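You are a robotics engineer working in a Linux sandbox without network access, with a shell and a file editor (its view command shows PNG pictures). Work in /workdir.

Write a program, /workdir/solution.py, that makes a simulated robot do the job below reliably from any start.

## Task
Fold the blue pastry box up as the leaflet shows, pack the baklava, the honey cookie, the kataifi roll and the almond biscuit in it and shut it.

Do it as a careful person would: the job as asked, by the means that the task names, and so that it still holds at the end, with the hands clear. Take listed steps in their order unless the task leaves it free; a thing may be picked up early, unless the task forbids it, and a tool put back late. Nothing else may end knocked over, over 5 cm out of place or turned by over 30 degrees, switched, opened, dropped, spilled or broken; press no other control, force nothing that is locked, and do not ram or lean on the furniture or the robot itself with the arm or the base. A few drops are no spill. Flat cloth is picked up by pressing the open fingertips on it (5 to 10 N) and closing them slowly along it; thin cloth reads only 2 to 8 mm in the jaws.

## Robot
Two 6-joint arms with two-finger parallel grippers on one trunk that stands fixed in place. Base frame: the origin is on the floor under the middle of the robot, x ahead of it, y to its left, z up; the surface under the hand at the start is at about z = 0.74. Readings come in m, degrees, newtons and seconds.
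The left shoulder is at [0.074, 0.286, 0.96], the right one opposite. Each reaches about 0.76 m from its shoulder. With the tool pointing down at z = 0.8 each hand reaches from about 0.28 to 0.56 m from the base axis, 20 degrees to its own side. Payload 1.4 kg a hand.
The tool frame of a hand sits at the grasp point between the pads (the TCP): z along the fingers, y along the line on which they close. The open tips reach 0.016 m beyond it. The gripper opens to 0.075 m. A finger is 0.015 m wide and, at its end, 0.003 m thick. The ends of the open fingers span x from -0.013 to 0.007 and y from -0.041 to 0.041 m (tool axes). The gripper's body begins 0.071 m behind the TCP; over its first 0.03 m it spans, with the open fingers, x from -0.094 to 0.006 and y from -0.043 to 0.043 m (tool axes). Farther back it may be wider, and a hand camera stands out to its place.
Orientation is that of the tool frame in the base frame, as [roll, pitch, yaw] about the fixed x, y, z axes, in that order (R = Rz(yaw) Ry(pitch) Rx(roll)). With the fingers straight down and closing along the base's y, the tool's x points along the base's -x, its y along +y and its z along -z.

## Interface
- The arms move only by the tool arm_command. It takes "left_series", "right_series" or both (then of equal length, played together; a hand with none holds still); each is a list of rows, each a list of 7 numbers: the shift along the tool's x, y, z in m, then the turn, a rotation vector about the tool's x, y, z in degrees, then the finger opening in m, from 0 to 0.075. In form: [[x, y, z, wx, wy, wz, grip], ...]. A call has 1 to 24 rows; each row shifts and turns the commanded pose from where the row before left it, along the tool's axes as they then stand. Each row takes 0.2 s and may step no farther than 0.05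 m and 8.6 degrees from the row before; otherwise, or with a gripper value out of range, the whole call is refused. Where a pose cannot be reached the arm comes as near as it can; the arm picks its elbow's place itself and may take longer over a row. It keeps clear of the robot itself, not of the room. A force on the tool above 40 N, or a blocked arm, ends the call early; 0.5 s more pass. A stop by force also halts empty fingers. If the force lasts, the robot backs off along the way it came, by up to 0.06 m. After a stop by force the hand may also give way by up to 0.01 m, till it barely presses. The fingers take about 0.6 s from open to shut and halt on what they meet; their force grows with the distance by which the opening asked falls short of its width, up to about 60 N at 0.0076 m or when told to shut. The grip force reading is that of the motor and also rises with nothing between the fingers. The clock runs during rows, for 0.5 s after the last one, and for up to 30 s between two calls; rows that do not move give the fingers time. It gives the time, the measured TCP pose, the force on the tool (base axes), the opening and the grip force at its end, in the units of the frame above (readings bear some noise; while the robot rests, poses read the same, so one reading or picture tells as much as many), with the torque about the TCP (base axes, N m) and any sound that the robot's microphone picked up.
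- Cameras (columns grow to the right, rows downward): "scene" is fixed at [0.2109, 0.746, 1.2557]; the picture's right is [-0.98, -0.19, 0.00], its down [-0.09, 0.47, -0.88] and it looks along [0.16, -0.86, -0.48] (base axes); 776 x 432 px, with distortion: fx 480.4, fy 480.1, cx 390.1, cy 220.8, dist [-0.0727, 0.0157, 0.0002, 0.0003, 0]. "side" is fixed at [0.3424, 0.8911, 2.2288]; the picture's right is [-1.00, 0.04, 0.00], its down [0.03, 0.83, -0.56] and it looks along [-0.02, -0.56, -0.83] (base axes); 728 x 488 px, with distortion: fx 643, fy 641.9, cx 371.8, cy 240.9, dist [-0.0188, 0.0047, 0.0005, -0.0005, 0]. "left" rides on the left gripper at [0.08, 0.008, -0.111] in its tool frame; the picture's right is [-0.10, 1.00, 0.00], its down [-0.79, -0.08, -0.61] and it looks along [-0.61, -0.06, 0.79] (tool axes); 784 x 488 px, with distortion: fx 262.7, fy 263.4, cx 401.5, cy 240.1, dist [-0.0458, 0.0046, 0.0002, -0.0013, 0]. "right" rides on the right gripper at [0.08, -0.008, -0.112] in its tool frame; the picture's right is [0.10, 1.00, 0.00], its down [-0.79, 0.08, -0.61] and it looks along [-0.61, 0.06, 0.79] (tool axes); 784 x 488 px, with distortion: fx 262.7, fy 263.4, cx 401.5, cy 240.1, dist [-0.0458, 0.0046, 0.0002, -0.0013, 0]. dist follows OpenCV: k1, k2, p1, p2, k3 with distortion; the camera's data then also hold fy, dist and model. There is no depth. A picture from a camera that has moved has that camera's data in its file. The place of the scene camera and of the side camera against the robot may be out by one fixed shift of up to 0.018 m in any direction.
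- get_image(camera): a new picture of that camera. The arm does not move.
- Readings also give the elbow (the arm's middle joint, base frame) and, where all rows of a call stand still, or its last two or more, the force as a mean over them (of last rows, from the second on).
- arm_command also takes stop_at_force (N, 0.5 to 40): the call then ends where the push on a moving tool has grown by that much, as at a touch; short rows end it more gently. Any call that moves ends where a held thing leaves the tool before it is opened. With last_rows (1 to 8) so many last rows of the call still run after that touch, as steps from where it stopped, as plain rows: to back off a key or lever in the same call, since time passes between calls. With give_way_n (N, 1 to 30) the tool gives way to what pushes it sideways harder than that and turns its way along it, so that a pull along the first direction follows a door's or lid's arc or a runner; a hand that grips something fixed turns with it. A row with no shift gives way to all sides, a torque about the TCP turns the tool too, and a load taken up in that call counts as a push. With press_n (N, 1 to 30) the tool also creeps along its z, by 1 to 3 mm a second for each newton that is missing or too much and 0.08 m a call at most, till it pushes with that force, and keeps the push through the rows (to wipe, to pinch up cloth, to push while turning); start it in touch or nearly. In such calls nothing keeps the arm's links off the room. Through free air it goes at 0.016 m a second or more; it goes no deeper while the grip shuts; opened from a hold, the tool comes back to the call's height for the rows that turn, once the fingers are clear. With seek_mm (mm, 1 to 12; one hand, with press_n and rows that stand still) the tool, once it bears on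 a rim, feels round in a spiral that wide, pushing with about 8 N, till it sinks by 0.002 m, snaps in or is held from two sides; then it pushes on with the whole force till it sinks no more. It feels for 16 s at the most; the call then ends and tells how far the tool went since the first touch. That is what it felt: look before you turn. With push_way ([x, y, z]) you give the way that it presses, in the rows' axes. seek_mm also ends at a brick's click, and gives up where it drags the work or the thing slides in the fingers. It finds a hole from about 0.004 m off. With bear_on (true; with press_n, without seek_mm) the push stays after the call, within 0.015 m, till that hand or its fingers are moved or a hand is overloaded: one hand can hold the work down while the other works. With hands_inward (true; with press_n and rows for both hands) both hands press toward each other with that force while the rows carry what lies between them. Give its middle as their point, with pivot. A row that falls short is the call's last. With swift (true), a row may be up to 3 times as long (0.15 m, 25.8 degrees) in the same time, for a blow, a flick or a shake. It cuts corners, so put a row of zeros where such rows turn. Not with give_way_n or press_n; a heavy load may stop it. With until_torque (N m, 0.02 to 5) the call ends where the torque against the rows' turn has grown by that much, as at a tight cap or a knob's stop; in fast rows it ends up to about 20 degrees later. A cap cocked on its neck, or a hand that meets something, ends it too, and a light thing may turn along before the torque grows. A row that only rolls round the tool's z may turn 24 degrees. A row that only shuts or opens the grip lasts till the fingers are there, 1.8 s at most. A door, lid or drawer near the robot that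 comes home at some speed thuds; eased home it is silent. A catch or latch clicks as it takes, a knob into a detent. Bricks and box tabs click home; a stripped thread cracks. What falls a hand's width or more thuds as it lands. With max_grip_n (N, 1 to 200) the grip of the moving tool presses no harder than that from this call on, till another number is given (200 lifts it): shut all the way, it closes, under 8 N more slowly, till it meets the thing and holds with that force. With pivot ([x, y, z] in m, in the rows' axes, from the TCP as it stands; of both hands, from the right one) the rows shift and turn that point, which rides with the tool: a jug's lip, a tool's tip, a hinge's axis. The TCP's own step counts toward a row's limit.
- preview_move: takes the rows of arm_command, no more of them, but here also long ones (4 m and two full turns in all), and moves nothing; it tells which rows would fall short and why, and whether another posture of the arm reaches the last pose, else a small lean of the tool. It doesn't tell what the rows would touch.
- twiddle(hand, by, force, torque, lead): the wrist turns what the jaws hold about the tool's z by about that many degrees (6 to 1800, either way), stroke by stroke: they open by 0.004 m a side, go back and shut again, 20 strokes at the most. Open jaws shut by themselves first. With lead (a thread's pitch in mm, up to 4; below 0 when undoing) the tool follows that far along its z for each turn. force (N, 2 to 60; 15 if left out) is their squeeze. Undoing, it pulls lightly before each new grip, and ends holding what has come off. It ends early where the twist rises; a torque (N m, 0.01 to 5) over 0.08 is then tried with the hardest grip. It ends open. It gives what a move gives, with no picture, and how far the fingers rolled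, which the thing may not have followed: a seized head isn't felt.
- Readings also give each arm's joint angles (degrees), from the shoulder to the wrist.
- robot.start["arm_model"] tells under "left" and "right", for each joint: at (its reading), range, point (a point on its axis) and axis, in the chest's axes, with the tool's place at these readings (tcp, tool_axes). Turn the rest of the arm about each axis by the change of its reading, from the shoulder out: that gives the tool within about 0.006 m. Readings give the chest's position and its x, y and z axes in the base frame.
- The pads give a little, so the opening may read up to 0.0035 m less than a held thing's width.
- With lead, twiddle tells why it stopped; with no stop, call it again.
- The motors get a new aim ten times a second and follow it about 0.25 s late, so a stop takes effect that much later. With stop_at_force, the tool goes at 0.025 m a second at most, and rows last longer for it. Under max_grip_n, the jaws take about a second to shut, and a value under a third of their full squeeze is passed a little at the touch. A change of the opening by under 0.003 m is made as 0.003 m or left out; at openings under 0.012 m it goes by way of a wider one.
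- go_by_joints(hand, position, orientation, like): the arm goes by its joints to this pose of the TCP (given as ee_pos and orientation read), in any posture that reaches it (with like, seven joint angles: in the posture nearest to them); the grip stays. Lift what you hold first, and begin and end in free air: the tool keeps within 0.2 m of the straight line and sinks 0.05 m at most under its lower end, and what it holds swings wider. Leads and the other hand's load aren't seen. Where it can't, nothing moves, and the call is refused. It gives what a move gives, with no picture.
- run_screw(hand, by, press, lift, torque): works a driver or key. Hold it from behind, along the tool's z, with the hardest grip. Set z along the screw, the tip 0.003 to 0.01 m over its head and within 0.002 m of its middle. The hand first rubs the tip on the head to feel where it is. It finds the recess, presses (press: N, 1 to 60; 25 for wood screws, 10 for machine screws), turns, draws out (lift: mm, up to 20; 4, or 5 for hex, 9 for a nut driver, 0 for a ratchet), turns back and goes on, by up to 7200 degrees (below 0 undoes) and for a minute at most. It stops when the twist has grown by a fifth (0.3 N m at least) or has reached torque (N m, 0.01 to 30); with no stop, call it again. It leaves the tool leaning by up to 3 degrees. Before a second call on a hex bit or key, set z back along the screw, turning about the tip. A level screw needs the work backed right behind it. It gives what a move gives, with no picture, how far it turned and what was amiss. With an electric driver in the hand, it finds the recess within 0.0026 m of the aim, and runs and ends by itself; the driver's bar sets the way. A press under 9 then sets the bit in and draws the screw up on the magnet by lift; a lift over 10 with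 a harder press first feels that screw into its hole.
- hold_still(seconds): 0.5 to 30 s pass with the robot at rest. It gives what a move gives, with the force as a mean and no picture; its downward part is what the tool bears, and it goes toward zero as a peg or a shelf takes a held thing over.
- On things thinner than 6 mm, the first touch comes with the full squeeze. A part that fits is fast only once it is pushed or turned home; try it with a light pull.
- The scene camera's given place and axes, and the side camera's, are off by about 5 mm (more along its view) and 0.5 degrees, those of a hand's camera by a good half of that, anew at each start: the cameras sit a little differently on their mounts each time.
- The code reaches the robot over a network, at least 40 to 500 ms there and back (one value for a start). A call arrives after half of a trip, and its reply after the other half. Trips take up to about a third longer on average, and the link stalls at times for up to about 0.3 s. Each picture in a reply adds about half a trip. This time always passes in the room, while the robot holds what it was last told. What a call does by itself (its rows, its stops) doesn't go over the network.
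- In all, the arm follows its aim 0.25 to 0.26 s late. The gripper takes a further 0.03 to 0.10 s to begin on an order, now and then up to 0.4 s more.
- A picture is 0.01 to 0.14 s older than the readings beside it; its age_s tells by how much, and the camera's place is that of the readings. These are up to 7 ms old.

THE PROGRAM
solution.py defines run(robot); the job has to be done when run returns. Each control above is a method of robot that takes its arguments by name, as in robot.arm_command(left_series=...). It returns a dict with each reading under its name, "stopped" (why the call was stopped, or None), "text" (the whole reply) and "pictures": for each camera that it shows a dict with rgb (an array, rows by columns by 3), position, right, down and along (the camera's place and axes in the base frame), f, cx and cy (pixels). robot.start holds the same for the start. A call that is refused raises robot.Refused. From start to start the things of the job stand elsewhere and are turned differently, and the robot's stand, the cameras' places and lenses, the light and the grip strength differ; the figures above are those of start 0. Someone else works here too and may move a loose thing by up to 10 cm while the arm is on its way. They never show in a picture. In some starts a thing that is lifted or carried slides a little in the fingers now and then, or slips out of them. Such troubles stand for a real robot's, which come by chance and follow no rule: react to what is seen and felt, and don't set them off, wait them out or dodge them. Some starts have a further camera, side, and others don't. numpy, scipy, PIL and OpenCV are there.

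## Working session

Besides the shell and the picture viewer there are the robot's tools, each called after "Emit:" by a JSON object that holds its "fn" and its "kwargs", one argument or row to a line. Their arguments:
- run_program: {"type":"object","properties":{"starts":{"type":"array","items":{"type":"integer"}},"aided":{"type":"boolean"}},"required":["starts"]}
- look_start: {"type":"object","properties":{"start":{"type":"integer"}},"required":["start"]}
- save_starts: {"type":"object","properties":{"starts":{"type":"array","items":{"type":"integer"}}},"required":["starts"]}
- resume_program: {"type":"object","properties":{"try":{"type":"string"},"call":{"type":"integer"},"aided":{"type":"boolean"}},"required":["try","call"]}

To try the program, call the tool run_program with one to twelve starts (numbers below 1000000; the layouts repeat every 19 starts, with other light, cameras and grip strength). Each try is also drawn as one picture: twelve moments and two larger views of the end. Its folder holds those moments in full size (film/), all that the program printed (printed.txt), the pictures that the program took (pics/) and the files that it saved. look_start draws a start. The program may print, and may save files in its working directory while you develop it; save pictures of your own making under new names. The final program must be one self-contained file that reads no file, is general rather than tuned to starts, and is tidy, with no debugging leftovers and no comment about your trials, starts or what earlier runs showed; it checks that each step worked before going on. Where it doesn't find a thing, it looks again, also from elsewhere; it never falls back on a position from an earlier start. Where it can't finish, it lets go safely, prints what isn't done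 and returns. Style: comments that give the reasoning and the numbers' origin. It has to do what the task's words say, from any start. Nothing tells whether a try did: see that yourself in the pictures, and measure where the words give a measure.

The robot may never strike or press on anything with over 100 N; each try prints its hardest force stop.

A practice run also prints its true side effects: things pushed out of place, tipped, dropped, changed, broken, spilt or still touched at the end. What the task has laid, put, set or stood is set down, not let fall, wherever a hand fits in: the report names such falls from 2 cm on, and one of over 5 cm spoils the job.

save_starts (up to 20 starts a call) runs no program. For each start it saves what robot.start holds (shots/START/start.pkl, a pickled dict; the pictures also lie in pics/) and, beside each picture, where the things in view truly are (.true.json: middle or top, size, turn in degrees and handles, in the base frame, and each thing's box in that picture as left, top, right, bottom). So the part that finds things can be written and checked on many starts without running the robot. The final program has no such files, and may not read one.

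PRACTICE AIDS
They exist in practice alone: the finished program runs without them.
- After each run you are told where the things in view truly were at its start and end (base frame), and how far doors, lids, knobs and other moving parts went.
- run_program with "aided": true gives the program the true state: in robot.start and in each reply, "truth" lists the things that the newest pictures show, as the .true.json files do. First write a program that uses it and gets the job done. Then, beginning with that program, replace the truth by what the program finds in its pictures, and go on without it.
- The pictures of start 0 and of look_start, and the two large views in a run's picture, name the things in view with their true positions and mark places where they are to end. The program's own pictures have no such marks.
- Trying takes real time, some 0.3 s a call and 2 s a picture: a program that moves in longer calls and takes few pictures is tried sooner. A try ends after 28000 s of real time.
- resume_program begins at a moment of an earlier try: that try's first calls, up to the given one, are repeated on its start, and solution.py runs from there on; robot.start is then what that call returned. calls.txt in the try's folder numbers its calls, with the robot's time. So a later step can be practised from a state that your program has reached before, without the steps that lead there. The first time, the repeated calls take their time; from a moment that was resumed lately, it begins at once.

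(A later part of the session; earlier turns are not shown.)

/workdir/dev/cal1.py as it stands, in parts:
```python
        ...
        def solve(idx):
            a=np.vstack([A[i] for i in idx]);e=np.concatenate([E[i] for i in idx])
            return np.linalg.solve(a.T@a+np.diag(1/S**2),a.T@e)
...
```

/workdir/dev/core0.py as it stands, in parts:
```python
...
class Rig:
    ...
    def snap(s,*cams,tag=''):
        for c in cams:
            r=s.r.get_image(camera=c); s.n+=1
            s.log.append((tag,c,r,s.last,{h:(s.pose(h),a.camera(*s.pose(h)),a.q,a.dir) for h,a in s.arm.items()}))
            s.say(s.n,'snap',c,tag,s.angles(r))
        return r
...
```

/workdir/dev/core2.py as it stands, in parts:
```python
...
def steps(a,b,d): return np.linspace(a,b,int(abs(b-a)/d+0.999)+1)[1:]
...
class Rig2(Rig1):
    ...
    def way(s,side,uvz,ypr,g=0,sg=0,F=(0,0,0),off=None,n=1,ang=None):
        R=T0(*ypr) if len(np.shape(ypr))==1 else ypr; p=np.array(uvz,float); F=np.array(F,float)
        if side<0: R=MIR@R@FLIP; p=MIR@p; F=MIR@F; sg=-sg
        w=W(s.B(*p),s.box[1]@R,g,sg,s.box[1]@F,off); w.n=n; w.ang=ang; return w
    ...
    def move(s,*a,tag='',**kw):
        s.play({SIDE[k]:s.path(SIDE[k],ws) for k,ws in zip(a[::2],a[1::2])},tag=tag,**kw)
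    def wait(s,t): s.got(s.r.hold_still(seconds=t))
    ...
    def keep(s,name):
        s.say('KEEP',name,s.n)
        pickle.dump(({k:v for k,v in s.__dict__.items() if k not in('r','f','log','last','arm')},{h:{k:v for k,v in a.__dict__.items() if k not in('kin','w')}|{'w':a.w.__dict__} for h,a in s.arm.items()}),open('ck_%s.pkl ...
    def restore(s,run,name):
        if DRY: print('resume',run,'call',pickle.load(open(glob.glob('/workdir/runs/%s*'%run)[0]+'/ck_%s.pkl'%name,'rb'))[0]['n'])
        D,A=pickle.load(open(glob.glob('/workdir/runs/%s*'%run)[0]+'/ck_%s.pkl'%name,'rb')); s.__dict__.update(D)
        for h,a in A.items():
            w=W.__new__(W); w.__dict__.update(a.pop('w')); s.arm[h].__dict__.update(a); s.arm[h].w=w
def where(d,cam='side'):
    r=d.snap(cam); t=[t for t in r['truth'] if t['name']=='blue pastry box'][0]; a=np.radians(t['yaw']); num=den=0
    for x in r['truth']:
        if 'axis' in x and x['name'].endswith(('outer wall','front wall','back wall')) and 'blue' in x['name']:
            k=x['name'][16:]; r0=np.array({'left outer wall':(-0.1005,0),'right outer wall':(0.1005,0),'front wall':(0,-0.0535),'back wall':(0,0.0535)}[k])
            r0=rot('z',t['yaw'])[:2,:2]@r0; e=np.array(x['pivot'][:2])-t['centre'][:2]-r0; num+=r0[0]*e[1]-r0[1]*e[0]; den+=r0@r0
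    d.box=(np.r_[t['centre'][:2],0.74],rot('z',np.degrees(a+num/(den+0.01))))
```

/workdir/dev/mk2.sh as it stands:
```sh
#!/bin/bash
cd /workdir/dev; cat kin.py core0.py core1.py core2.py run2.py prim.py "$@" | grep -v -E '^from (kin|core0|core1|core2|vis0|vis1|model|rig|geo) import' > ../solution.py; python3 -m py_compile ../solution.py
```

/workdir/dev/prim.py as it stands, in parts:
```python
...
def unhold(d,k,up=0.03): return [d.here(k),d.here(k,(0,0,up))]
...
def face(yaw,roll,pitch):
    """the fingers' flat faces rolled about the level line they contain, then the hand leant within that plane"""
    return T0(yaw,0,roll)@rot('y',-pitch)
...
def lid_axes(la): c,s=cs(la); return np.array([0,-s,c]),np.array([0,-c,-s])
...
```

View /workdir/runs/069_start18/film.png

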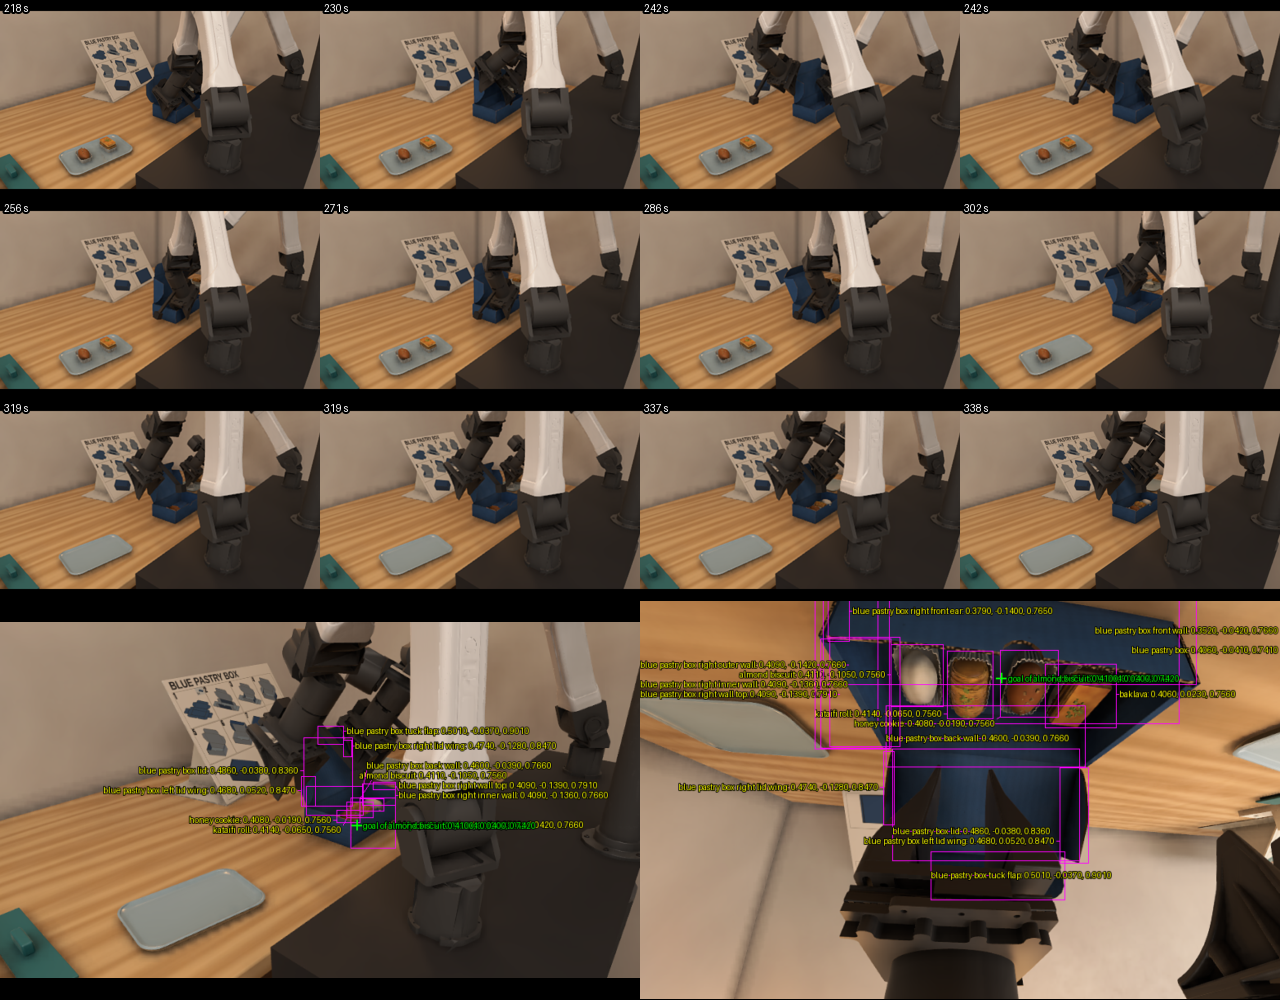

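```bash
cd /workdir/dev && cat >> prim.py <<'E'
def rim_hold(d,k,v=0.0,N=9):
    C=lambda z,F=0,n=1,du=0: d.way(k,(0.0995+du,v,z),face(0,22,30),0.0,0,(0,0,-F),n=n)
    return [C(0.09,du=0.02),C(0.06),C(0.053,n=2),C(0.053,N)]
def lid_pt(la,s,t=0.0008): es,en=lid_axes(la); return LIDH+s*es-t*en
def shut_lid(d,k,l0=-29,u=-0.02,p=30):
    def A(la,s,roll,g=0.075,F=1.0,t=0.0008,n=1,dz=0,ta=61):
        return d.way(k,lid_pt(la,s,t)+[u,0,dz],face(90,-roll,p),g,-1,F=lid_axes(la)[1]*F,n=n,ang={'l':la,'tf':ta})
    def Bt(la,ta,s,r,n=1):
        a=lid_pt(la,s); b=lid_pt(la,0.1045,0)+r*lid_axes(la+ta)[0]-0.001*lid_axes(la+ta)[1]; e=a-b
        return A(la,s,np.degrees(np.arctan2(e[2],e[1])),np.linalg.norm(e),ta=ta,n=n)
    d.move(k,[A(l0,0.095,5,F=0,t=0.022,dz=0.05),A(l0,0.095,5,F=0,t=0.022)],tag='behind')
    d.move(k,[A(la,np.interp(la,[0,50],[0.092,0.085]),np.interp(la,[0,50],[5,25])) for la in steps(l0,50,9)],tag='swing'); d.snap('side')
    d.move(k,[A(54,0.083,25,0.05,ta=85,n=2),Bt(58,115,0.078,0.026,n=3),Bt(60,120,0.076,0.025)],tag='tuck'); d.snap('side')
    d.move(k,[Bt(66,118,0.075,0.024),Bt(72,113,0.075,0.021),Bt(76,110,0.075,0.018)],tag='enter'); d.snap('side')
    d.move(k,[A(78,0.075,8,0.045,ta=97,n=2),A(84,0.075,0,0.05,ta=93,n=2),A(90,0.075,0,0.05,ta=90,n=2),A(90,0.075,0,0.05,5,ta=90,n=2)],tag='press'); d.wait(3); d.snap('side')
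    d.move(k,[A(90,0.075,0,0.05,0,ta=90),A(90,0.075,0,0.05,0,ta=90,dz=0.05,n=3)],tag='off'); d.snap('side')
E
cat > e25.py <<'E'
def body(d):
    d.restore('069','p4'); d.ang.update(l=-29,tf=61,rlw=99,llw=99)
    d.move(1,[d.way(1,(0.04,-0.01,0.14),(30,35,0),0.06),d.way(1,(0.04,0.0,0.21),(80,32,-5),0.075)],tag='up')
    d.move(-1,rim_hold(d,-1),tag='rim'); where(d); d.keep('l0')
    shut_lid(d,1); d.move(-1,unhold(d,-1,0.05),tag='free'); d.wait(10); d.snap('side','scene','right')
E
./mk2.sh e25.py && python3 dry2.py behind,swing,enter,press
```

```text
resume 069 call 161
swing (9): hands 13 l4 f1_3 0; r:l 0 f-1_1 2; r:tf -1 f-1_1 0; l:tf -1 body 6; cmd 22 l4 f-1_3 8;
tuck (6): hands 20 motor f-1_3 4; cmd 32 motor f-1_3 5;
enter (3): hands 20 motor f-1_3 0; cmd 22 motor f-1_3 2;
press (8): hands 9 body f-1_3 6;
off (5): hands 9 body f-1_3 0; cmd 31 l4 f1_3 4;
free (5): hands 9 body f-1_3 4;
dry run over, 31 s
```

View /workdir/v/a.png

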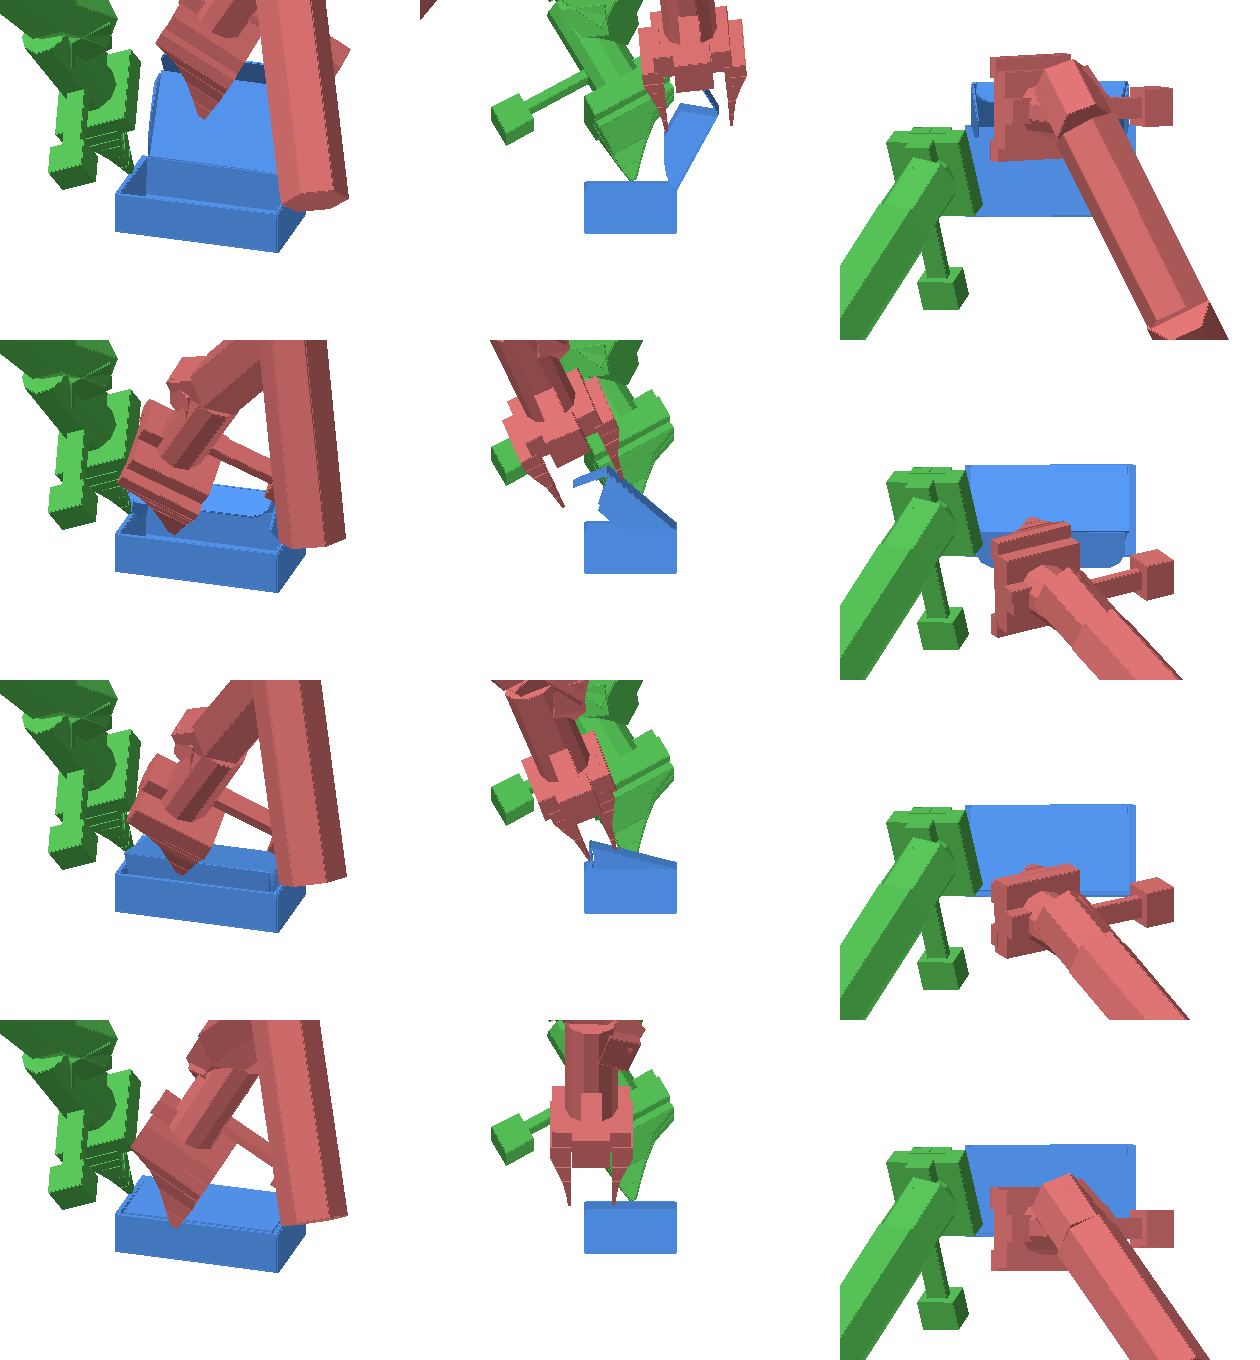

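```bash
cd /workdir/dev && sed -i 's/face(0,22,30),0.0,0/face(0,35,30),0.0,0/; s/l0=-29,u=-0.02/l0=-29,u=0.0/' prim.py && ./mk2.sh e25.py && python3 dry2.py
```

```text
resume 069 call 161
swing (9): r:l 0 f-1_1 2; r:tf -1 f-1_1 0;
dry run over, 32 s
```

Emit:
{"fn": "resume_program", "kwargs": {
  "try": "069_start18",
  "call": 161,
  "aided": true
}}

```text
start 18: the program ran to its end; ended at 359 s after 14 calls; force stops 0; side effects: sweet box lid is still touched; sweet box flap is still touched; sweet box left side is still touched; picture: runs/070_start18/film.png
truly, at the start (base frame, m): blue pastry box middle [0.408, -0.043, 0.741], turned -97.0 degrees; baklava middle [0.404, 0.317, 0.759], turned -5.0 degrees; blue pastry box inside top [0.412, -0.043, 0.742], turned -97.0 degrees; honey cookie middle [0.416, 0.392, 0.759], turned -12.0 degrees; kataifi roll middle [0.54, -0.393, 0.759], turned -2.0 degrees; almond biscuit middle [0.536, -0.318, 0.759], turned 5.0 degrees; blue pastry box right front ear middle [0.316, -0.153, 0.741], turned to -0.0 degrees (shut 90.0, open 0.0); blue pastry box right outer wall middle [0.392, -0.168, 0.741], turned to 0.0 degrees (shut 90.0, open 0.0); blue pastry box front wall middle [0.331, -0.033, 0.741], turned to 0.0 degrees (shut 90.0, open 0.0); blue pastry box right wall top middle [0.388, -0.195, 0.741], turned to 0.0 degrees (shut 90.0, open 0.0); blue pastry box left front ear middle [0.348, 0.088, 0.741], turned to -0.0 degrees (shut 90.0, open 0.0); blue pastry box right inner wall middle [0.385, -0.221, 0.741], turned to 0.0 degrees (shut 90.0, open 0.0); blue pastry box right back ear middle [0.469, -0.173, 0.741], turned to 0.0 degrees (shut 90.0, open 0.0); blue pastry box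 left outer wall middle [0.424, 0.082, 0.741], turned to 0.0 degrees (shut 90.0, open 0.0); blue pastry box left wall top middle [0.428, 0.109, 0.741], turned to 0.0 degrees (shut 90.0, open 0.0); blue pastry box back wall middle [0.486, -0.053, 0.741], turned to -0.0 degrees (shut 90.0, open 0.0)
truly, at the end (base frame, m): blue pastry box middle [0.411, -0.037, 0.741], turned -90.0 degrees; baklava middle [0.413, 0.027, 0.756], turned -2.0 degrees; honey cookie middle [0.414, -0.016, 0.756], turned 0.0 degrees; kataifi roll middle [0.419, -0.062, 0.756], turned 2.0 degrees; almond biscuit middle [0.414, -0.102, 0.756], turned 0.0 degrees; blue pastry box left wall top middle [0.411, 0.062, 0.791], turned to 90.0 degrees (shut 90.0, open 0.0); blue pastry box lid middle [0.447, -0.037, 0.84], turned to 19.0 degrees (shut 90.0, open 0.0); blue pastry box left outer wall middle [0.411, 0.064, 0.766], turned to 89.5 degrees (shut 90.0, open 0.0); blue pastry box left inner wall middle [0.411, 0.059, 0.766], turned to 89.2 degrees (shut 90.0, open 0.0); blue pastry box left lid wing middle [0.429, 0.053, 0.836], turned to 98.0 degrees (shut 90.0, open 0.0); blue pastry box left front ear middle [0.381, 0.061, 0.765], turned to 89.5 degrees (shut 90.0, open 0.0); blue pastry box tuck flap middle [0.407, -0.037, 0.889], turned to 71.0 degrees (shut 90.0, open 0.0); blue pastry box back wall middle [0.464, -0.037, 0.766], turned to 90.6 degrees (shut 90.0, open 0.0); blue pastry box right lid wing middle [0.429, -0.127, 0.836], turned to 98.4 degrees (shut 90.0, open 0.0); blue pastry box front wall middle [0.357, -0.037, 0.766], turned to 89.6 degrees (shut 90.0, open 0.0); blue pastry box right wall top middle [0.411, -0.136, 0.791], turned to 89.9 degrees (shut 90.0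, open 0.0)
truly, parts that move: blue pastry box right front ear turns from 90 (shut) to 0 (open) degrees: -0 at the start, -0 to 89.5 on the way, 89.5 at the end; blue pastry box right outer wall turns from 90 (shut) to 0 (open) degrees: 0 at the start, 0 to 89.4 on the way, 89.4 at the end; blue pastry box front wall turns from 90 (shut) to 0 (open) degrees: 0 at the start, 0 to 89.6 on the way, 89.6 at the end; blue pastry box right wall top turns from 90 (shut) to 0 (open) degrees: 0 at the start, 0 to 90 on the way, 89.9 at the end; blue pastry box left front ear turns from 90 (shut) to 0 (open) degrees: -0 at the start, -0 to 89.5 on the way, 89.5 at the end; blue pastry box right inner wall turns from 90 (shut) to 0 (open) degrees: 0 at the start, 0 to 89.2 on the way, 89.2 at the end; blue pastry box right back ear turns from 90 (shut) to 0 (open) degrees: 0 at the start, 0 to 89.5 on the way, 89.5 at the end; blue pastry box left outer wall turns from 90 (shut) to 0 (open) degrees: 0 at the start, 0 to 90.5 on the way, 89.5 at the end
off
```

```bash
cd /workdir; cat $(ls -d runs/*|tail -1)/log.txt
```

```text
162 up r [ 38  -2 207] e [-2 -2 -3] F [ 1 -3 -2] w75/0  box(0.407 -0.040 0.741 y-88 t0)
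163 rim l [-104   -3   48] e [-4 -3 -5] F [-2 -2 12] w0/37 
164 snap side  
KEEP l0 164
165 behind r [ -1 120 124] e [-1  1  1] F [0 0 2] w75/0 
166 swing r [ -1 -10 106] e [-1  1  0] F [-1  3  1] w75/0  l=45
167 snap side  
168 tuck r [ -2   7 119] e [-2 19 30] F [ 6 -8 13] w45/51  tf=93 l=35 bw=84
169 snap side  
170 enter r [ -4  13 116] e [-4 32 47] F [  9 -13  20] w45/50  box(0.413 -0.036 0.741 y-88 t0) l=38
171 snap side  
172 press r [-13  35  86] e [-13  57  34] F [ 4  2 11] w50/8  box(0.413 -0.035 0.741 y-89 t0) l=21 tf=102 bw=92
174 snap side  
STOP stopped in row 3 (right hand): the held thing left the tool; the commanded pose is now the measured one []
```

```bash
cd /workdir/dev && python3 - <<'E'
s=open('prim.py').read()
i=s.index("    d.move(k,[A(la,np.interp(la,[0,50],[0.092"); j=s.index("    d.move(k,[A(78,0.075,8")
s=s[:i]+'''    d.move(k,[A(la,np.interp(la,[0,50],[0.092,0.08]),np.interp(la,[10,50],[5,-14]),F=1.4) for la in steps(l0,55,9)]+[A(55,0.08,-14,0.046,1.4,n=3)],tag='swing',max_grip_n=8); d.snap('side')
    d.move(k,[Bt(55,ta,0.08,0.026) for ta in steps(55,120,9)],tag='tuck'); d.snap('side')
    d.move(k,[Bt(61,120,0.079,0.025),Bt(66,118,0.078,0.024),Bt(72,113,0.076,0.021),Bt(76,110,0.075,0.018)],tag='enter'); d.snap('side')
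'''+s[j:]
s=s.replace("np.linalg.norm(e),ta=ta,n=n)","np.linalg.norm(e),1.8,ta=ta,n=n)")
open('prim.py','w').write(s)
E
cat > e25.py <<'E'
def body(d):
    d.restore('070','l0')
    shut_lid(d,1); d.move(-1,unhold(d,-1,0.05),tag='free'); d.wait(10); d.snap('side','scene','right')
E
./mk2.sh e25.py && python3 dry2.py
```

```text
resume 070 call 164
swing (13): r:l 0 f-1_1 2; r:tf -1 f-1_1 0;
dry run over, 28 s
```

Emit:
{"fn": "resume_program", "kwargs": {
  "try": "070_start18",
  "call": 164,
  "aided": true
}}

```text
start 18: the program ran to its end; ended at 373 s after 17 calls; force stops 0; side effects: sweet box flap is still touched; picture: runs/071_start18/film.png
truly, at the start (base frame, m): blue pastry box middle [0.408, -0.043, 0.741], turned -97.0 degrees; baklava middle [0.404, 0.317, 0.759], turned -5.0 degrees; blue pastry box inside top [0.412, -0.043, 0.742], turned -97.0 degrees; honey cookie middle [0.416, 0.392, 0.759], turned -12.0 degrees; kataifi roll middle [0.54, -0.393, 0.759], turned -2.0 degrees; almond biscuit middle [0.536, -0.318, 0.759], turned 5.0 degrees; blue pastry box right front ear middle [0.316, -0.153, 0.741], turned to -0.0 degrees (shut 90.0, open 0.0); blue pastry box right outer wall middle [0.392, -0.168, 0.741], turned to 0.0 degrees (shut 90.0, open 0.0); blue pastry box front wall middle [0.331, -0.033, 0.741], turned to 0.0 degrees (shut 90.0, open 0.0); blue pastry box right wall top middle [0.388, -0.195, 0.741], turned to 0.0 degrees (shut 90.0, open 0.0); blue pastry box left front ear middle [0.348, 0.088, 0.741], turned to -0.0 degrees (shut 90.0, open 0.0); blue pastry box right inner wall middle [0.385, -0.221, 0.741], turned to 0.0 degrees (shut 90.0, open 0.0); blue pastry box right back ear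 middle [0.469, -0.173, 0.741], turned to 0.0 degrees (shut 90.0, open 0.0); blue pastry box left outer wall middle [0.424, 0.082, 0.741], turned to 0.0 degrees (shut 90.0, open 0.0); blue pastry box left wall top middle [0.428, 0.109, 0.741], turned to 0.0 degrees (shut 90.0, open 0.0); blue pastry box back wall middle [0.486, -0.053, 0.741], turned to -0.0 degrees (shut 90.0, open 0.0)
truly, at the end (base frame, m): blue pastry box middle [0.407, -0.04, 0.741], turned -88.0 degrees; baklava middle [0.407, 0.024, 0.756], turned 1.0 degrees; blue pastry box inside top [0.411, -0.04, 0.742], turned -88.0 degrees; honey cookie middle [0.41, -0.019, 0.756], turned 2.0 degrees; kataifi roll middle [0.416, -0.065, 0.756], turned 4.0 degrees; almond biscuit middle [0.413, -0.105, 0.756], turned 2.0 degrees; blue pastry box tuck flap middle [0.353, -0.042, 0.845], turned to 49.1 degrees (shut 90.0, open 0.0); blue pastry box left lid wing middle [0.402, 0.049, 0.807], turned to 98.0 degrees (shut 90.0, open 0.0); blue pastry box lid middle [0.417, -0.04, 0.821], turned to 54.4 degrees (shut 90.0, open 0.0); blue pastry box left wall top middle [0.404, 0.058, 0.791], turned to 90.1 degrees (shut 90.0, open 0.0); blue pastry box left outer wall middle [0.404, 0.061, 0.766], turned to 89.5 degrees (shut 90.0, open 0.0); blue pastry box front wall middle [0.354, -0.042, 0.766], turned to 90.6 degrees (shut 90.0, open 0.0); blue pastry box left front ear middle [0.374, 0.057, 0.764], turned to 90.1 degrees (shut 90.0, open 0.0); blue pastry box right lid wing middle [0.408, -0.13, 0.807], turned to 98.4 degrees (shut 90.0, open 0.0); blue pastry box right wall top middle [0.411, -0.139, 0.791], turned to 89.9 degrees (shut 90.0, open 0.0); blue pastry box back wall middle [0.46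, -0.039, 0.766], turned to 90.9 degrees (shut 90.0, open 0.0)
truly, parts that move: blue pastry box right front ear turns from 90 (shut) to 0 (open) degrees: -0 at the start, -0 to 89.5 on the way, 89.5 at the end; blue pastry box right outer wall turns from 90 (shut) to 0 (open) degrees: 0 at the start, 0 to 89.4 on the way, 89.4 at the end; blue pastry box front wall turns from 90 (shut) to 0 (open) degrees: 0 at the start, 0 to 91.6 on the way, 90.6 at the end; blue pastry box right wall top turns from 90 (shut) to 0 (open) degrees: 0 at the start, 0 to 90 on the way, 89.9 at the end; blue pastry box left front ear turns from 90 (shut) to 0 (open) degrees: -0 at the start, -0 to 90.3 on the way, 90.1 at the end; blue pastry box right inner wall turns from 90 (shut) to 0 (open) degrees: 0 at the start, 0 to 89.2 on the way, 89.2 at the end; blue pastry box right back ear turns from 90 (shut) to 0 (open) degrees: 0 at the start, 0 to 89.5 on the way, 89.5 at the end; blue pastry box left outer wall turns from 90 (shut) to 0 (open) degrees: 0 at the start, 0 to 90.5 on the way, 89.5 at the end
```

```bash
cd /workdir; cat $(ls -d runs/*|tail -1)/log.txt
```

```text
165 behind r [  0 121 125] e [0 2 2] F [1 1 2] w75/0 
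166 swing r [  1 -17  94] e [ 1 -6 -3] F [ 2 -2  1] w60/0  l=55
167 snap side  
168 tuck r [  1 -30  82] e [  1 -19 -16] F [-2  1  0] w27/1  tf=78 l=68
169 snap side  
170 enter r [  1 -32  59] e [  1 -13 -11] F [ 0 -2  2] w30/0  tf=62 l=83
171 snap side  
172 press r [  1 -25  51] e [ 1 -3  0] F [ 1 -1 11] w50/0  tf=53 fw=92 l=87
174 snap side   tf=49
175 off r [  0 -21 100] e [ 0  0 -2] F [ 0  1 -1] w50/0  l=54
176 snap side  
177 free l [-98   0 104] e [-1  1  1] F [-1 -1 -1] w0/38 
179 snap side  
180 snap scene  
181 snap right   bw=91
```

```bash
cd /workdir/dev && python3 - <<'E'
s=open('prim.py').read()
i=s.index("def shut_lid")
s=s[:i]+'''BALL=(0.0015,0,0.012)
def shut_lid(d,k,l0=-29,u=0.0,g=0.03,r=0.022):
    def A(la,s,p,F=1.0,t=0.005,n=1,dz=0,ta=61):
        return d.way(k,lid_pt(la,s,t)+[u,0,dz],(0,p,0),g,0,F=lid_axes(la)[1]*F,off=BALL,n=n,ang={'l':la,'tf':ta})
    def Bt(la,ta,ml,mt,t=0.005,r=r,n=1,p=50):
        es,en=lid_axes(la+ta); a=0.1045*lid_axes(la)[0]+r*es; F=np.linalg.solve([[-a[2],a[1]],[-r*es[2],r*es[1]]],[ml,mt])
        return d.way(k,LIDH+a-t*en+[u,0,0],(0,p,0),g,0,F=(0,*F),off=BALL,n=n,ang={'l':la,'tf':ta})
    d.move(k,[A(l0,0.095,22,0,0.022,dz=0.07),A(l0,0.095,22,0,0.022)],tag='behind')
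    d.move(k,[A(la,0.09,np.interp(la,[0,60],[22,35]),0.8) for la in steps(l0,62,9)],tag='swing'); d.snap('side')
    d.move(k,[A(45,0.09,35,0),A(22,0.095,38,0),A(15,0.125,42,0),Bt(25,61,0,0,p=48)],tag='back'); d.snap('side')
    d.move(k,[Bt(35,61,0,0),Bt(45,63,0.04,0.015),Bt(54,68,0.06,0.035)],tag='on'); d.snap('side')
    d.move(k,[Bt(54,ta,0.04,0.07) for ta in steps(68,112,9)],tag='tuck'); d.snap('side')
    d.move(k,[Bt(la,ta,0.07,0.06) for la,ta in((58,113),(62,113),(66,112),(70,110),(73,108))],tag='enter'); d.snap('side')
    d.move(k,[Bt(73,104,0.05,0.02,n=2),Bt(73,100,0,0,0.015),A(70,0.125,42,0,0.02)],tag='let'); d.snap('side')
    d.move(k,[A(70,0.09,38,0,0.02),A(78,0.09,35,1,ta=100,n=2),A(84,0.09,35,1.5,ta=96,n=2),A(90,0.09,35,2,ta=90,n=2),A(90,0.09,35,5,ta=90,n=2)],tag='press'); d.wait(3); d.snap('side')
    d.move(k,[A(90,0.09,35,0,ta=90),A(90,0.09,35,0,ta=90,dz=0.05,n=3)],tag='off'); d.snap('side')
'''
open('prim.py','w').write(s)
E
./mk2.sh e25.py && python3 dry2.py
```

```text
UNREACHABLE behind right [ 0.5257 -0.036   0.9331] [29.826  54.8907 32.5001 73.0848 99.1036 28.835 ] 0.005633073648892588
resume 070 call 164
behind (12): r:l -0 f1_1 11; r:tf -0 f1_1 11;
unreachable behind
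dry run over, 3 s
```

```bash
cd /workdir/dev && python3 - <<'E'
s=open('prim.py').read()
s=s.replace("[A(l0,0.095,22,0,0.022,dz=0.07),A(l0,0.095,22,0,0.022)]","[A(l0,0.15,36,0,-0.02,dz=0.03),A(l0,0.125,34,0,0.012),A(l0,0.095,32,0,0.022)]").replace("np.interp(la,[0,60],[22,35])","np.interp(la,[0,60],[28,35])")
open('prim.py','w').write(s)
E
sed -i "s/shut_lid(d,1)/d.move(1,[d.way(1,(0.0,0.0,0.215),(20,36,0),0.03)]); shut_lid(d,1)/" e25.py; ./mk2.sh e25.py && python3 dry2.py
```

```text
resume 070 call 164
behind (6): r:l -2 f-1_1 5; r:tf -5 f1_3 5;
swing (11): r:l -1 f-1_1 4; r:tf -6 f-1_2 0;
back (4): r:l 1 f1_1 0; r:tf 2 f1_1 0;
enter (5): r:tf 1 f-1_1 4; r:l 1 f-1_1 4;
let (5): r:tf 1 f-1_1 0;
dry run over, 34 s
```

Emit:
{"fn": "resume_program", "kwargs": {
  "try": "070_start18",
  "call": 164,
  "aided": true
}}

```text
start 18: the program ran to its end; ended at 379 s after 24 calls; force stops 0; side effects: sweet box flap is still touched; picture: runs/072_start18/film.png
truly, at the start (base frame, m): blue pastry box middle [0.408, -0.043, 0.741], turned -97.0 degrees; baklava middle [0.404, 0.317, 0.759], turned -5.0 degrees; blue pastry box inside top [0.412, -0.043, 0.742], turned -97.0 degrees; honey cookie middle [0.416, 0.392, 0.759], turned -12.0 degrees; kataifi roll middle [0.54, -0.393, 0.759], turned -2.0 degrees; almond biscuit middle [0.536, -0.318, 0.759], turned 5.0 degrees; blue pastry box right front ear middle [0.316, -0.153, 0.741], turned to -0.0 degrees (shut 90.0, open 0.0); blue pastry box right outer wall middle [0.392, -0.168, 0.741], turned to 0.0 degrees (shut 90.0, open 0.0); blue pastry box front wall middle [0.331, -0.033, 0.741], turned to 0.0 degrees (shut 90.0, open 0.0); blue pastry box right wall top middle [0.388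, -0.195, 0.741], turned to 0.0 degrees (shut 90.0, open 0.0); blue pastry box left front ear middle [0.348, 0.088, 0.741], turned to -0.0 degrees (shut 90.0, open 0.0); blue pastry box right inner wall middle [0.385, -0.221, 0.741], turned to 0.0 degrees (shut 90.0, open 0.0); blue pastry box right back ear middle [0.469, -0.173, 0.741], turned to 0.0 degrees (shut 90.0, open 0.0); blue pastry box left outer wall middle [0.424, 0.082, 0.741], turned to 0.0 degrees (shut 90.0, open 0.0); blue pastry box left wall top middle [0.428, 0.109, 0.741], turned to 0.0 degrees (shut 90.0, open 0.0); blue pastry box back wall middle [0.486, -0.053, 0.741], turned to -0.0 degrees (shut 90.0, open 0.0)
truly, at the end (base frame, m): blue pastry box middle [0.44, -0.04, 0.741], turned -83.0 degrees; baklava middle [0.434, 0.023, 0.756], turned 6.0 degrees; blue pastry box inside top [0.444, -0.04, 0.742], turned -83.0 degrees; honey cookie middle [0.44, -0.019, 0.756], turned 7.0 degrees; kataifi roll middle [0.451, -0.064, 0.756], turned 9.0 degrees; almond biscuit middle [0.451, -0.104, 0.756], turned 7.0 degrees; blue pastry box tuck flap middle [0.403, -0.045, 0.861], turned to 66.3 degrees (shut 90.0, open 0.0); blue pastry box left lid wing middle [0.433, 0.049, 0.819], turned to 98.0 degrees (shut 90.0, open 0.0); blue pastry box left wall top middle [0.428, 0.058, 0.791], turned to 90.1 degrees (shut 90.0, open 0.0); blue pastry box left front ear middle [0.398, 0.054, 0.764], turned to 90.0 degrees (shut 90.0, open 0.0); blue pastry box left outer wall middle [0.428, 0.06, 0.766], turned to 89.5 degrees (shut 90.0, open 0.0); blue pastry box front wall middle [0.387, -0.047, 0.766], turned to 90.2 degrees (shut 90.0, open 0.0); blue pastry box left inner wall middle [0.428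, 0.055, 0.766], turned to 89.0 degrees (shut 90.0, open 0.0); blue pastry box lid middle [0.458, -0.038, 0.83], turned to 42.7 degrees (shut 90.0, open 0.0); blue pastry box right lid wing middle [0.454, -0.129, 0.819], turned to 98.4 degrees (shut 90.0, open 0.0); blue pastry box right wall top middle [0.452, -0.139, 0.791], turned to 89.9 degrees (shut 90.0, open 0.0)
truly, parts that move: blue pastry box right front ear turns from 90 (shut) to 0 (open) degrees: -0 at the start, -0 to 89.5 on the way, 89.5 at the end; blue pastry box right outer wall turns from 90 (shut) to 0 (open) degrees: 0 at the start, 0 to 89.4 on the way, 89.4 at the end; blue pastry box front wall turns from 90 (shut) to 0 (open) degrees: 0 at the start, 0 to 90.2 on the way, 90.2 at the end; blue pastry box right wall top turns from 90 (shut) to 0 (open) degrees: 0 at the start, 0 to 90 on the way, 89.9 at the end; blue pastry box left front ear turns from 90 (shut) to 0 (open) degrees: -0 at the start, -0 to 90 on the way, 90 at the end; blue pastry box right inner wall turns from 90 (shut) to 0 (open) degrees: 0 at the start, 0 to 89.2 on the way, 89.2 at the end; blue pastry box right back ear turns from 90 (shut) to 0 (open) degrees: 0 at the start, 0 to 89.5 on the way, 89.5 at the end; blue pastry box left outer wall turns from 90 (shut) to 0 (open) degrees: 0 at the start, 0 to 90.5 on the way, 89.5 at the end
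```

```bash
cd /workdir; cat $(ls -d runs/*|tail -1)/log.txt
```

```text
165  r [  2   2 212] e [ 2  2 -3] F [ 3 -2 -1] w30/0 
166 behind r [ -3 121 126] e [-3  2  3] F [-2  2  1] w30/0 
167 swing r [  1 -20  97] e [1 4 0] F [-2  2  1] w30/0  l=59 bw=92
168 snap side  
169 back r [ -2 -11 150] e [-2  2 -2] F [-2  2  0] w30/0  l=28
170 snap side  
171 on r [ -1 -49 106] e [-1  4  1] F [ 0 -1  3] w30/0  tf=69 l=54
172 snap side  
173 tuck r [  3 -39  90] e [ 3  2 -2] F [ 2 -5  3] w30/0  box(0.419 -0.039 0.741 y-82 t0) tf=79 l=63
174 snap side  
175 enter r [  5 -48  56] e [ 5  3 -3] F [ 0 -2  3] w30/0  box(0.420 -0.039 0.741 y-81 t0) tf=72 l=83
176 snap side  
177 let r [ -1 -57 111] e [-1  0 -1] F [-1  0 -2] w30/0  tf=62 l=46
178 snap side  
179 press r [ -1 -45  52] e [-1 -9 -4] F [ 0 -3  7] w30/0  tf=107 l=61
181 snap side  
182 off r [  1 -39 103] e [ 1 -2 -3] F [ 0  1 -2] w30/0  box(0.440 -0.041 0.741 y-83 t0) tf=66 l=43
183 snap side  
184 free l [-100    1  101] e [-2  2 -2] F [-1 -1 -2] w0/37 
186 snap side   box(0.440 -0.040 0.741 y-83 t0)
187 snap scene  
188 snap right  
```

```bash
cd /workdir/dev && python3 - <<'E'
s=open('prim.py').read()
i=s.index("BALL=")
s=s[:i]+'''def shut_lid(d,k,l0=-29,u=0.0,p=30,r0=0.027,lu=14):
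    def Fr(la,ta,roll,g,ml=0,mt=0,t=0.002,r=r0,n=1):
        es,en=lid_axes(la+ta); a=0.1045*lid_axes(la)[0]+r*es; F=np.linalg.solve([[-a[2],a[1]],[-r*es[2],r*es[1]]],[ml,mt])
        return d.way(k,LIDH+a-t*en+[u,0,0],face(90,-roll,p),g,1,F=(0,*F),n=n,ang={'l':la,'tf':ta})
    def Bt(la,ta,roll,r=r0,n=1,gap=0.0008):
        c=lid_axes(la)[1]; depth=(r*lid_axes(la+ta)[0]-0.001*lid_axes(la+ta)[1])@c; g=(depth+gap)/np.cos(np.radians(la-roll))
        w=Fr(la,ta,roll,g,t=0.001,r=r,n=n); w.F=d.box[1]@(0.9*c-0.7*lid_axes(la)[0]); return w
    def A(la,s,roll,g=0.075,F=1.0,t=0.0008,n=1,dz=0,ta=61):
        return d.way(k,lid_pt(la,s,t)+[u,0,dz],face(90,-roll,p),g,-1,F=lid_axes(la)[1]*F,n=n,ang={'l':la,'tf':ta})
    d.move(k,[Fr(l0-5,61,12,0.036,r=0.075,t=0.005),Fr(l0-8,61,10,0.036)],tag='behind',max_grip_n=10)
    d.move(k,[Fr(la,64,8,0.036,0.06,0.022) for la in steps(l0-8,lu,8)],tag='swing'); d.snap('side')
    d.move(k,[Fr(lu,ta,8,0.036,0.06,0.07) for ta in steps(66,118,9)],tag='tuck'); d.snap('side')
    d.move(k,[Bt(lu,118,8,n=2)]+[Bt(la,118,np.interp(la,[lu,66],[8,36])) for la in steps(lu,60,8)],tag='swing'); d.snap('side')
    d.move(k,[Bt(66,118,36,0.025),Bt(71,114,37,0.022),Bt(75,110,38,0.019)],tag='enter'); d.snap('side')
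    d.move(k,[A(77,0.087,15,0.034,ta=100,n=3),A(84,0.087,0,0.045,ta=93,n=2),A(90,0.087,0,0.045,ta=90,n=2),A(90,0.087,0,0.045,5,ta=90,n=2)],tag='press'); d.wait(3); d.snap('side')
    d.move(k,[A(90,0.087,0,0.045,0,ta=90),A(90,0.087,0,0.045,0,ta=90,dz=0.05,n=3)],tag='off'); d.snap('side')
'''
open('prim.py','w').write(s)
E
sed -i "s/d.move(1,\[d.way(1,(0.0,0.0,0.215),(20,36,0),0.03)\]); //" e25.py; ./mk2.sh e25.py && python3 dry2.py tuck,enter
```

```text
resume 070 call 164
behind (5): r:tf -1 f1_1 4;
dry run over, 28 s
```

Emit:
{"fn": "resume_program", "kwargs": {
  "try": "070_start18",
  "call": 164,
  "aided": true
}}

```text
start 18: the program ran to its end; ended at 375 s after 19 calls; force stops 0; side effects: none; picture: runs/073_start18/film.png
truly, at the start (base frame, m): blue pastry box middle [0.408, -0.043, 0.741], turned -97.0 degrees; baklava middle [0.404, 0.317, 0.759], turned -5.0 degrees; blue pastry box inside top [0.412, -0.043, 0.742], turned -97.0 degrees; honey cookie middle [0.416, 0.392, 0.759], turned -12.0 degrees; kataifi roll middle [0.54, -0.393, 0.759], turned -2.0 degrees; almond biscuit middle [0.536, -0.318, 0.759], turned 5.0 degrees; blue pastry box right front ear middle [0.316, -0.153, 0.741], turned to -0.0 degrees (shut 90.0, open 0.0); blue pastry box right outer wall middle [0.392, -0.168, 0.741], turned to 0.0 degrees (shut 90.0, open 0.0); blue pastry box front wall middle [0.331, -0.033, 0.741], turned to 0.0 degrees (shut 90.0, open 0.0); blue pastry box right wall top middle [0.388, -0.195, 0.741], turned to 0.0 degrees (shut 90.0, open 0.0); blue pastry box left front ear middle [0.348, 0.088, 0.741], turned to -0.0 degrees (shut 90.0, open 0.0); blue pastry box right inner wall middle [0.385, -0.221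, 0.741], turned to 0.0 degrees (shut 90.0, open 0.0); blue pastry box right back ear middle [0.469, -0.173, 0.741], turned to 0.0 degrees (shut 90.0, open 0.0); blue pastry box left outer wall middle [0.424, 0.082, 0.741], turned to 0.0 degrees (shut 90.0, open 0.0); blue pastry box left wall top middle [0.428, 0.109, 0.741], turned to 0.0 degrees (shut 90.0, open 0.0); blue pastry box back wall middle [0.486, -0.053, 0.741], turned to -0.0 degrees (shut 90.0, open 0.0)
truly, at the end (base frame, m): blue pastry box middle [0.407, -0.04, 0.741], turned -88.0 degrees; baklava middle [0.407, 0.024, 0.756], turned 1.0 degrees; blue pastry box inside top [0.411, -0.04, 0.742], turned -88.0 degrees; honey cookie middle [0.41, -0.019, 0.756], turned 2.0 degrees; kataifi roll middle [0.416, -0.065, 0.756], turned 4.0 degrees; almond biscuit middle [0.413, -0.105, 0.756], turned 2.0 degrees; blue pastry box left lid wing middle [0.438, 0.051, 0.845], turned to 98.1 degrees (shut 90.0, open 0.0); blue pastry box left wall top middle [0.404, 0.058, 0.791], turned to 90.2 degrees (shut 90.0, open 0.0); blue pastry box left outer wall middle [0.404, 0.061, 0.766], turned to 89.5 degrees (shut 90.0, open 0.0); blue pastry box left inner wall middle [0.404, 0.055, 0.766], turned to 89.1 degrees (shut 90.0, open 0.0); blue pastry box front wall middle [0.354, -0.042, 0.766], turned to 89.6 degrees (shut 90.0, open 0.0); blue pastry box tuck flap middle [0.438, -0.04, 0.904], turned to 68.2 degrees (shut 90.0, open 0.0); blue pastry box left front ear middle [0.374, 0.057, 0.765], turned to 90.0 degrees (shut 90.0, open 0.0); blue pastry box left back ear middle [0.434, 0.059, 0.764], turned to 90.1 degrees (shut 90.0, open 0.0); blue pastry box lid middle [0.46, -0.039, 0.843], turned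 to -0.0 degrees (shut 90.0, open 0.0); blue pastry box right lid wing middle [0.444, -0.129, 0.845], turned to 98.5 degrees (shut 90.0, open 0.0)
truly, parts that move: blue pastry box right front ear turns from 90 (shut) to 0 (open) degrees: -0 at the start, -0 to 89.5 on the way, 89.5 at the end; blue pastry box right outer wall turns from 90 (shut) to 0 (open) degrees: 0 at the start, 0 to 89.5 on the way, 89.5 at the end; blue pastry box front wall turns from 90 (shut) to 0 (open) degrees: 0 at the start, 0 to 89.6 on the way, 89.6 at the end; blue pastry box right wall top turns from 90 (shut) to 0 (open) degrees: 0 at the start, 0 to 90 on the way, 90 at the end; blue pastry box left front ear turns from 90 (shut) to 0 (open) degrees: -0 at the start, -0 to 90 on the way, 90 at the end; blue pastry box right inner wall turns from 90 (shut) to 0 (open) degrees: 0 at the start, 0 to 89.2 on the way, 89.2 at the end; blue pastry box right back ear turns from 90 (shut) to 0 (open) degrees: 0 at the start, 0 to 89.5 on the way, 89.5 at the end; blue pastry box left outer wall turns from 90 (shut) to 0 (open) degrees: 0 at the start, 0 to 90.5 on the way, 89.5 at the end
```

```bash
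cd /workdir; cat $(ls -d runs/*|tail -1)/log.txt
```

```text
165 behind r [ -3 114 165] e [-3  6  6] F [ 3 -7  0] w42/0  tf=71 l=-43
166 swing r [ -1   6 159] e [-1  3 -1] F [-2  4  1] w36/0  tf=84 l=-1 bw=91
167 snap side  
168 tuck r [ -1  18 139] e [-1 11  4] F [ 2 -3  3] w36/1  tf=118 l=-15
169 snap side  
170 swing r [  4 -40  69] e [ 4 -1 -7] F [0 0 2] w27/0  l=-0 tf=68
171 snap side  
172 enter r [  3 -49  52] e [ 3 -2 -7] F [0 0 2] w23/0 
173 snap side  
174 press r [  9 -51  33] e [  9 -17 -18] F [0 0 1] w45/0 
176 snap side  
177 off r [  0 -35  99] e [ 0 -1 -2] F [ 0 -1 -1] w45/0 
178 snap side  
179 free l [-99   1 103] e [-2  1  0] F [-1 -3 -1] w0/37 
181 snap side  
182 snap scene  
183 snap right  
```

```bash
cd /workdir/dev && python3 - <<'E'
s=open('prim.py').read()
i=s.index("def shut_lid")
s=s[:i]+'''def shut_lid(d,k,l0=-29,u=-0.01,p=30,r0=0.032,lu=44):
    def Fr(la,ta,roll,ml=0.07,f=1,t=0.001,r=r0,n=1,gap=0.003):
        es,en=lid_axes(la+ta); a=0.1045*lid_axes(la)[0]+r*es; mt=np.interp(ta,[55,65,108],[0,0.022,0.072])
        F=f*np.linalg.solve([[-a[2],a[1]],[-r*es[2],r*es[1]]],[ml,mt]); g=((r*es-t*en)@lid_axes(la)[1]+gap)/np.cos(np.radians(la-roll))
        return d.way(k,LIDH+a-t*en+[u,0,0],face(90,-roll,p),g,1,F=(0,*F),n=n,ang={'l':la,'tf':ta})
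    def A(la,s,roll,g=0.075,F=1.0,t=0.0008,n=1,dz=0,ta=61):
        return d.way(k,lid_pt(la,s,t)+[u,0,dz],face(90,-roll,p),g,-1,F=lid_axes(la)[1]*F,n=n,ang={'l':la,'tf':ta})
    d.move(k,[A(l0,0.095,5,F=0,t=0.022,dz=0.05),A(l0,0.095,5,F=0,t=0.022)],tag='behind')
    d.move(k,[A(la,0.09,np.interp(la,[0,lu],[5,-18]),F=0.9) for la in steps(l0,lu,9)]+[A(lu,0.09,-18,0.043,0.9,n=4),A(lu,0.09,-18,0.043,0.9)],tag='swing',max_grip_n=10); d.snap('side')
    d.move(k,[Fr(lu,ta,np.interp(ta,[61,115],[-4,20])) for ta in steps(55,115,9)],tag='tuck'); d.snap('side')
    d.move(k,[Fr(la,115,np.interp(la,[lu,66],[20,32]),gap=0.001) for la in steps(lu,62,6)],tag='swing'); d.snap('side')
    d.move(k,[Fr(66,115,32,gap=0.001),Fr(71,112,28,gap=0.001,r=0.028)],tag='enter'); d.snap('side')
    d.move(k,[A(73,0.078,8,0.036,ta=105,n=3),A(82,0.078,0,0.05,1.5,ta=95,n=3),A(90,0.078,0,0.05,2,ta=90,n=2),A(90,0.078,0,0.05,5,ta=90,n=2)],tag='press'); d.wait(3); d.snap('side')
    d.move(k,[A(90,0.078,0,0.05,0,ta=90),A(90,0.078,0,0.05,0,ta=90,dz=0.05,n=3)],tag='off'); d.snap('side')
'''
open('prim.py','w').write(s)
E
./mk2.sh e25.py && python3 dry2.py
```

```text
resume 070 call 164
swing (14): r:l -0 f-1_1 0; r:tf -1 f-1_1 0;
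dry run over, 29 s
```

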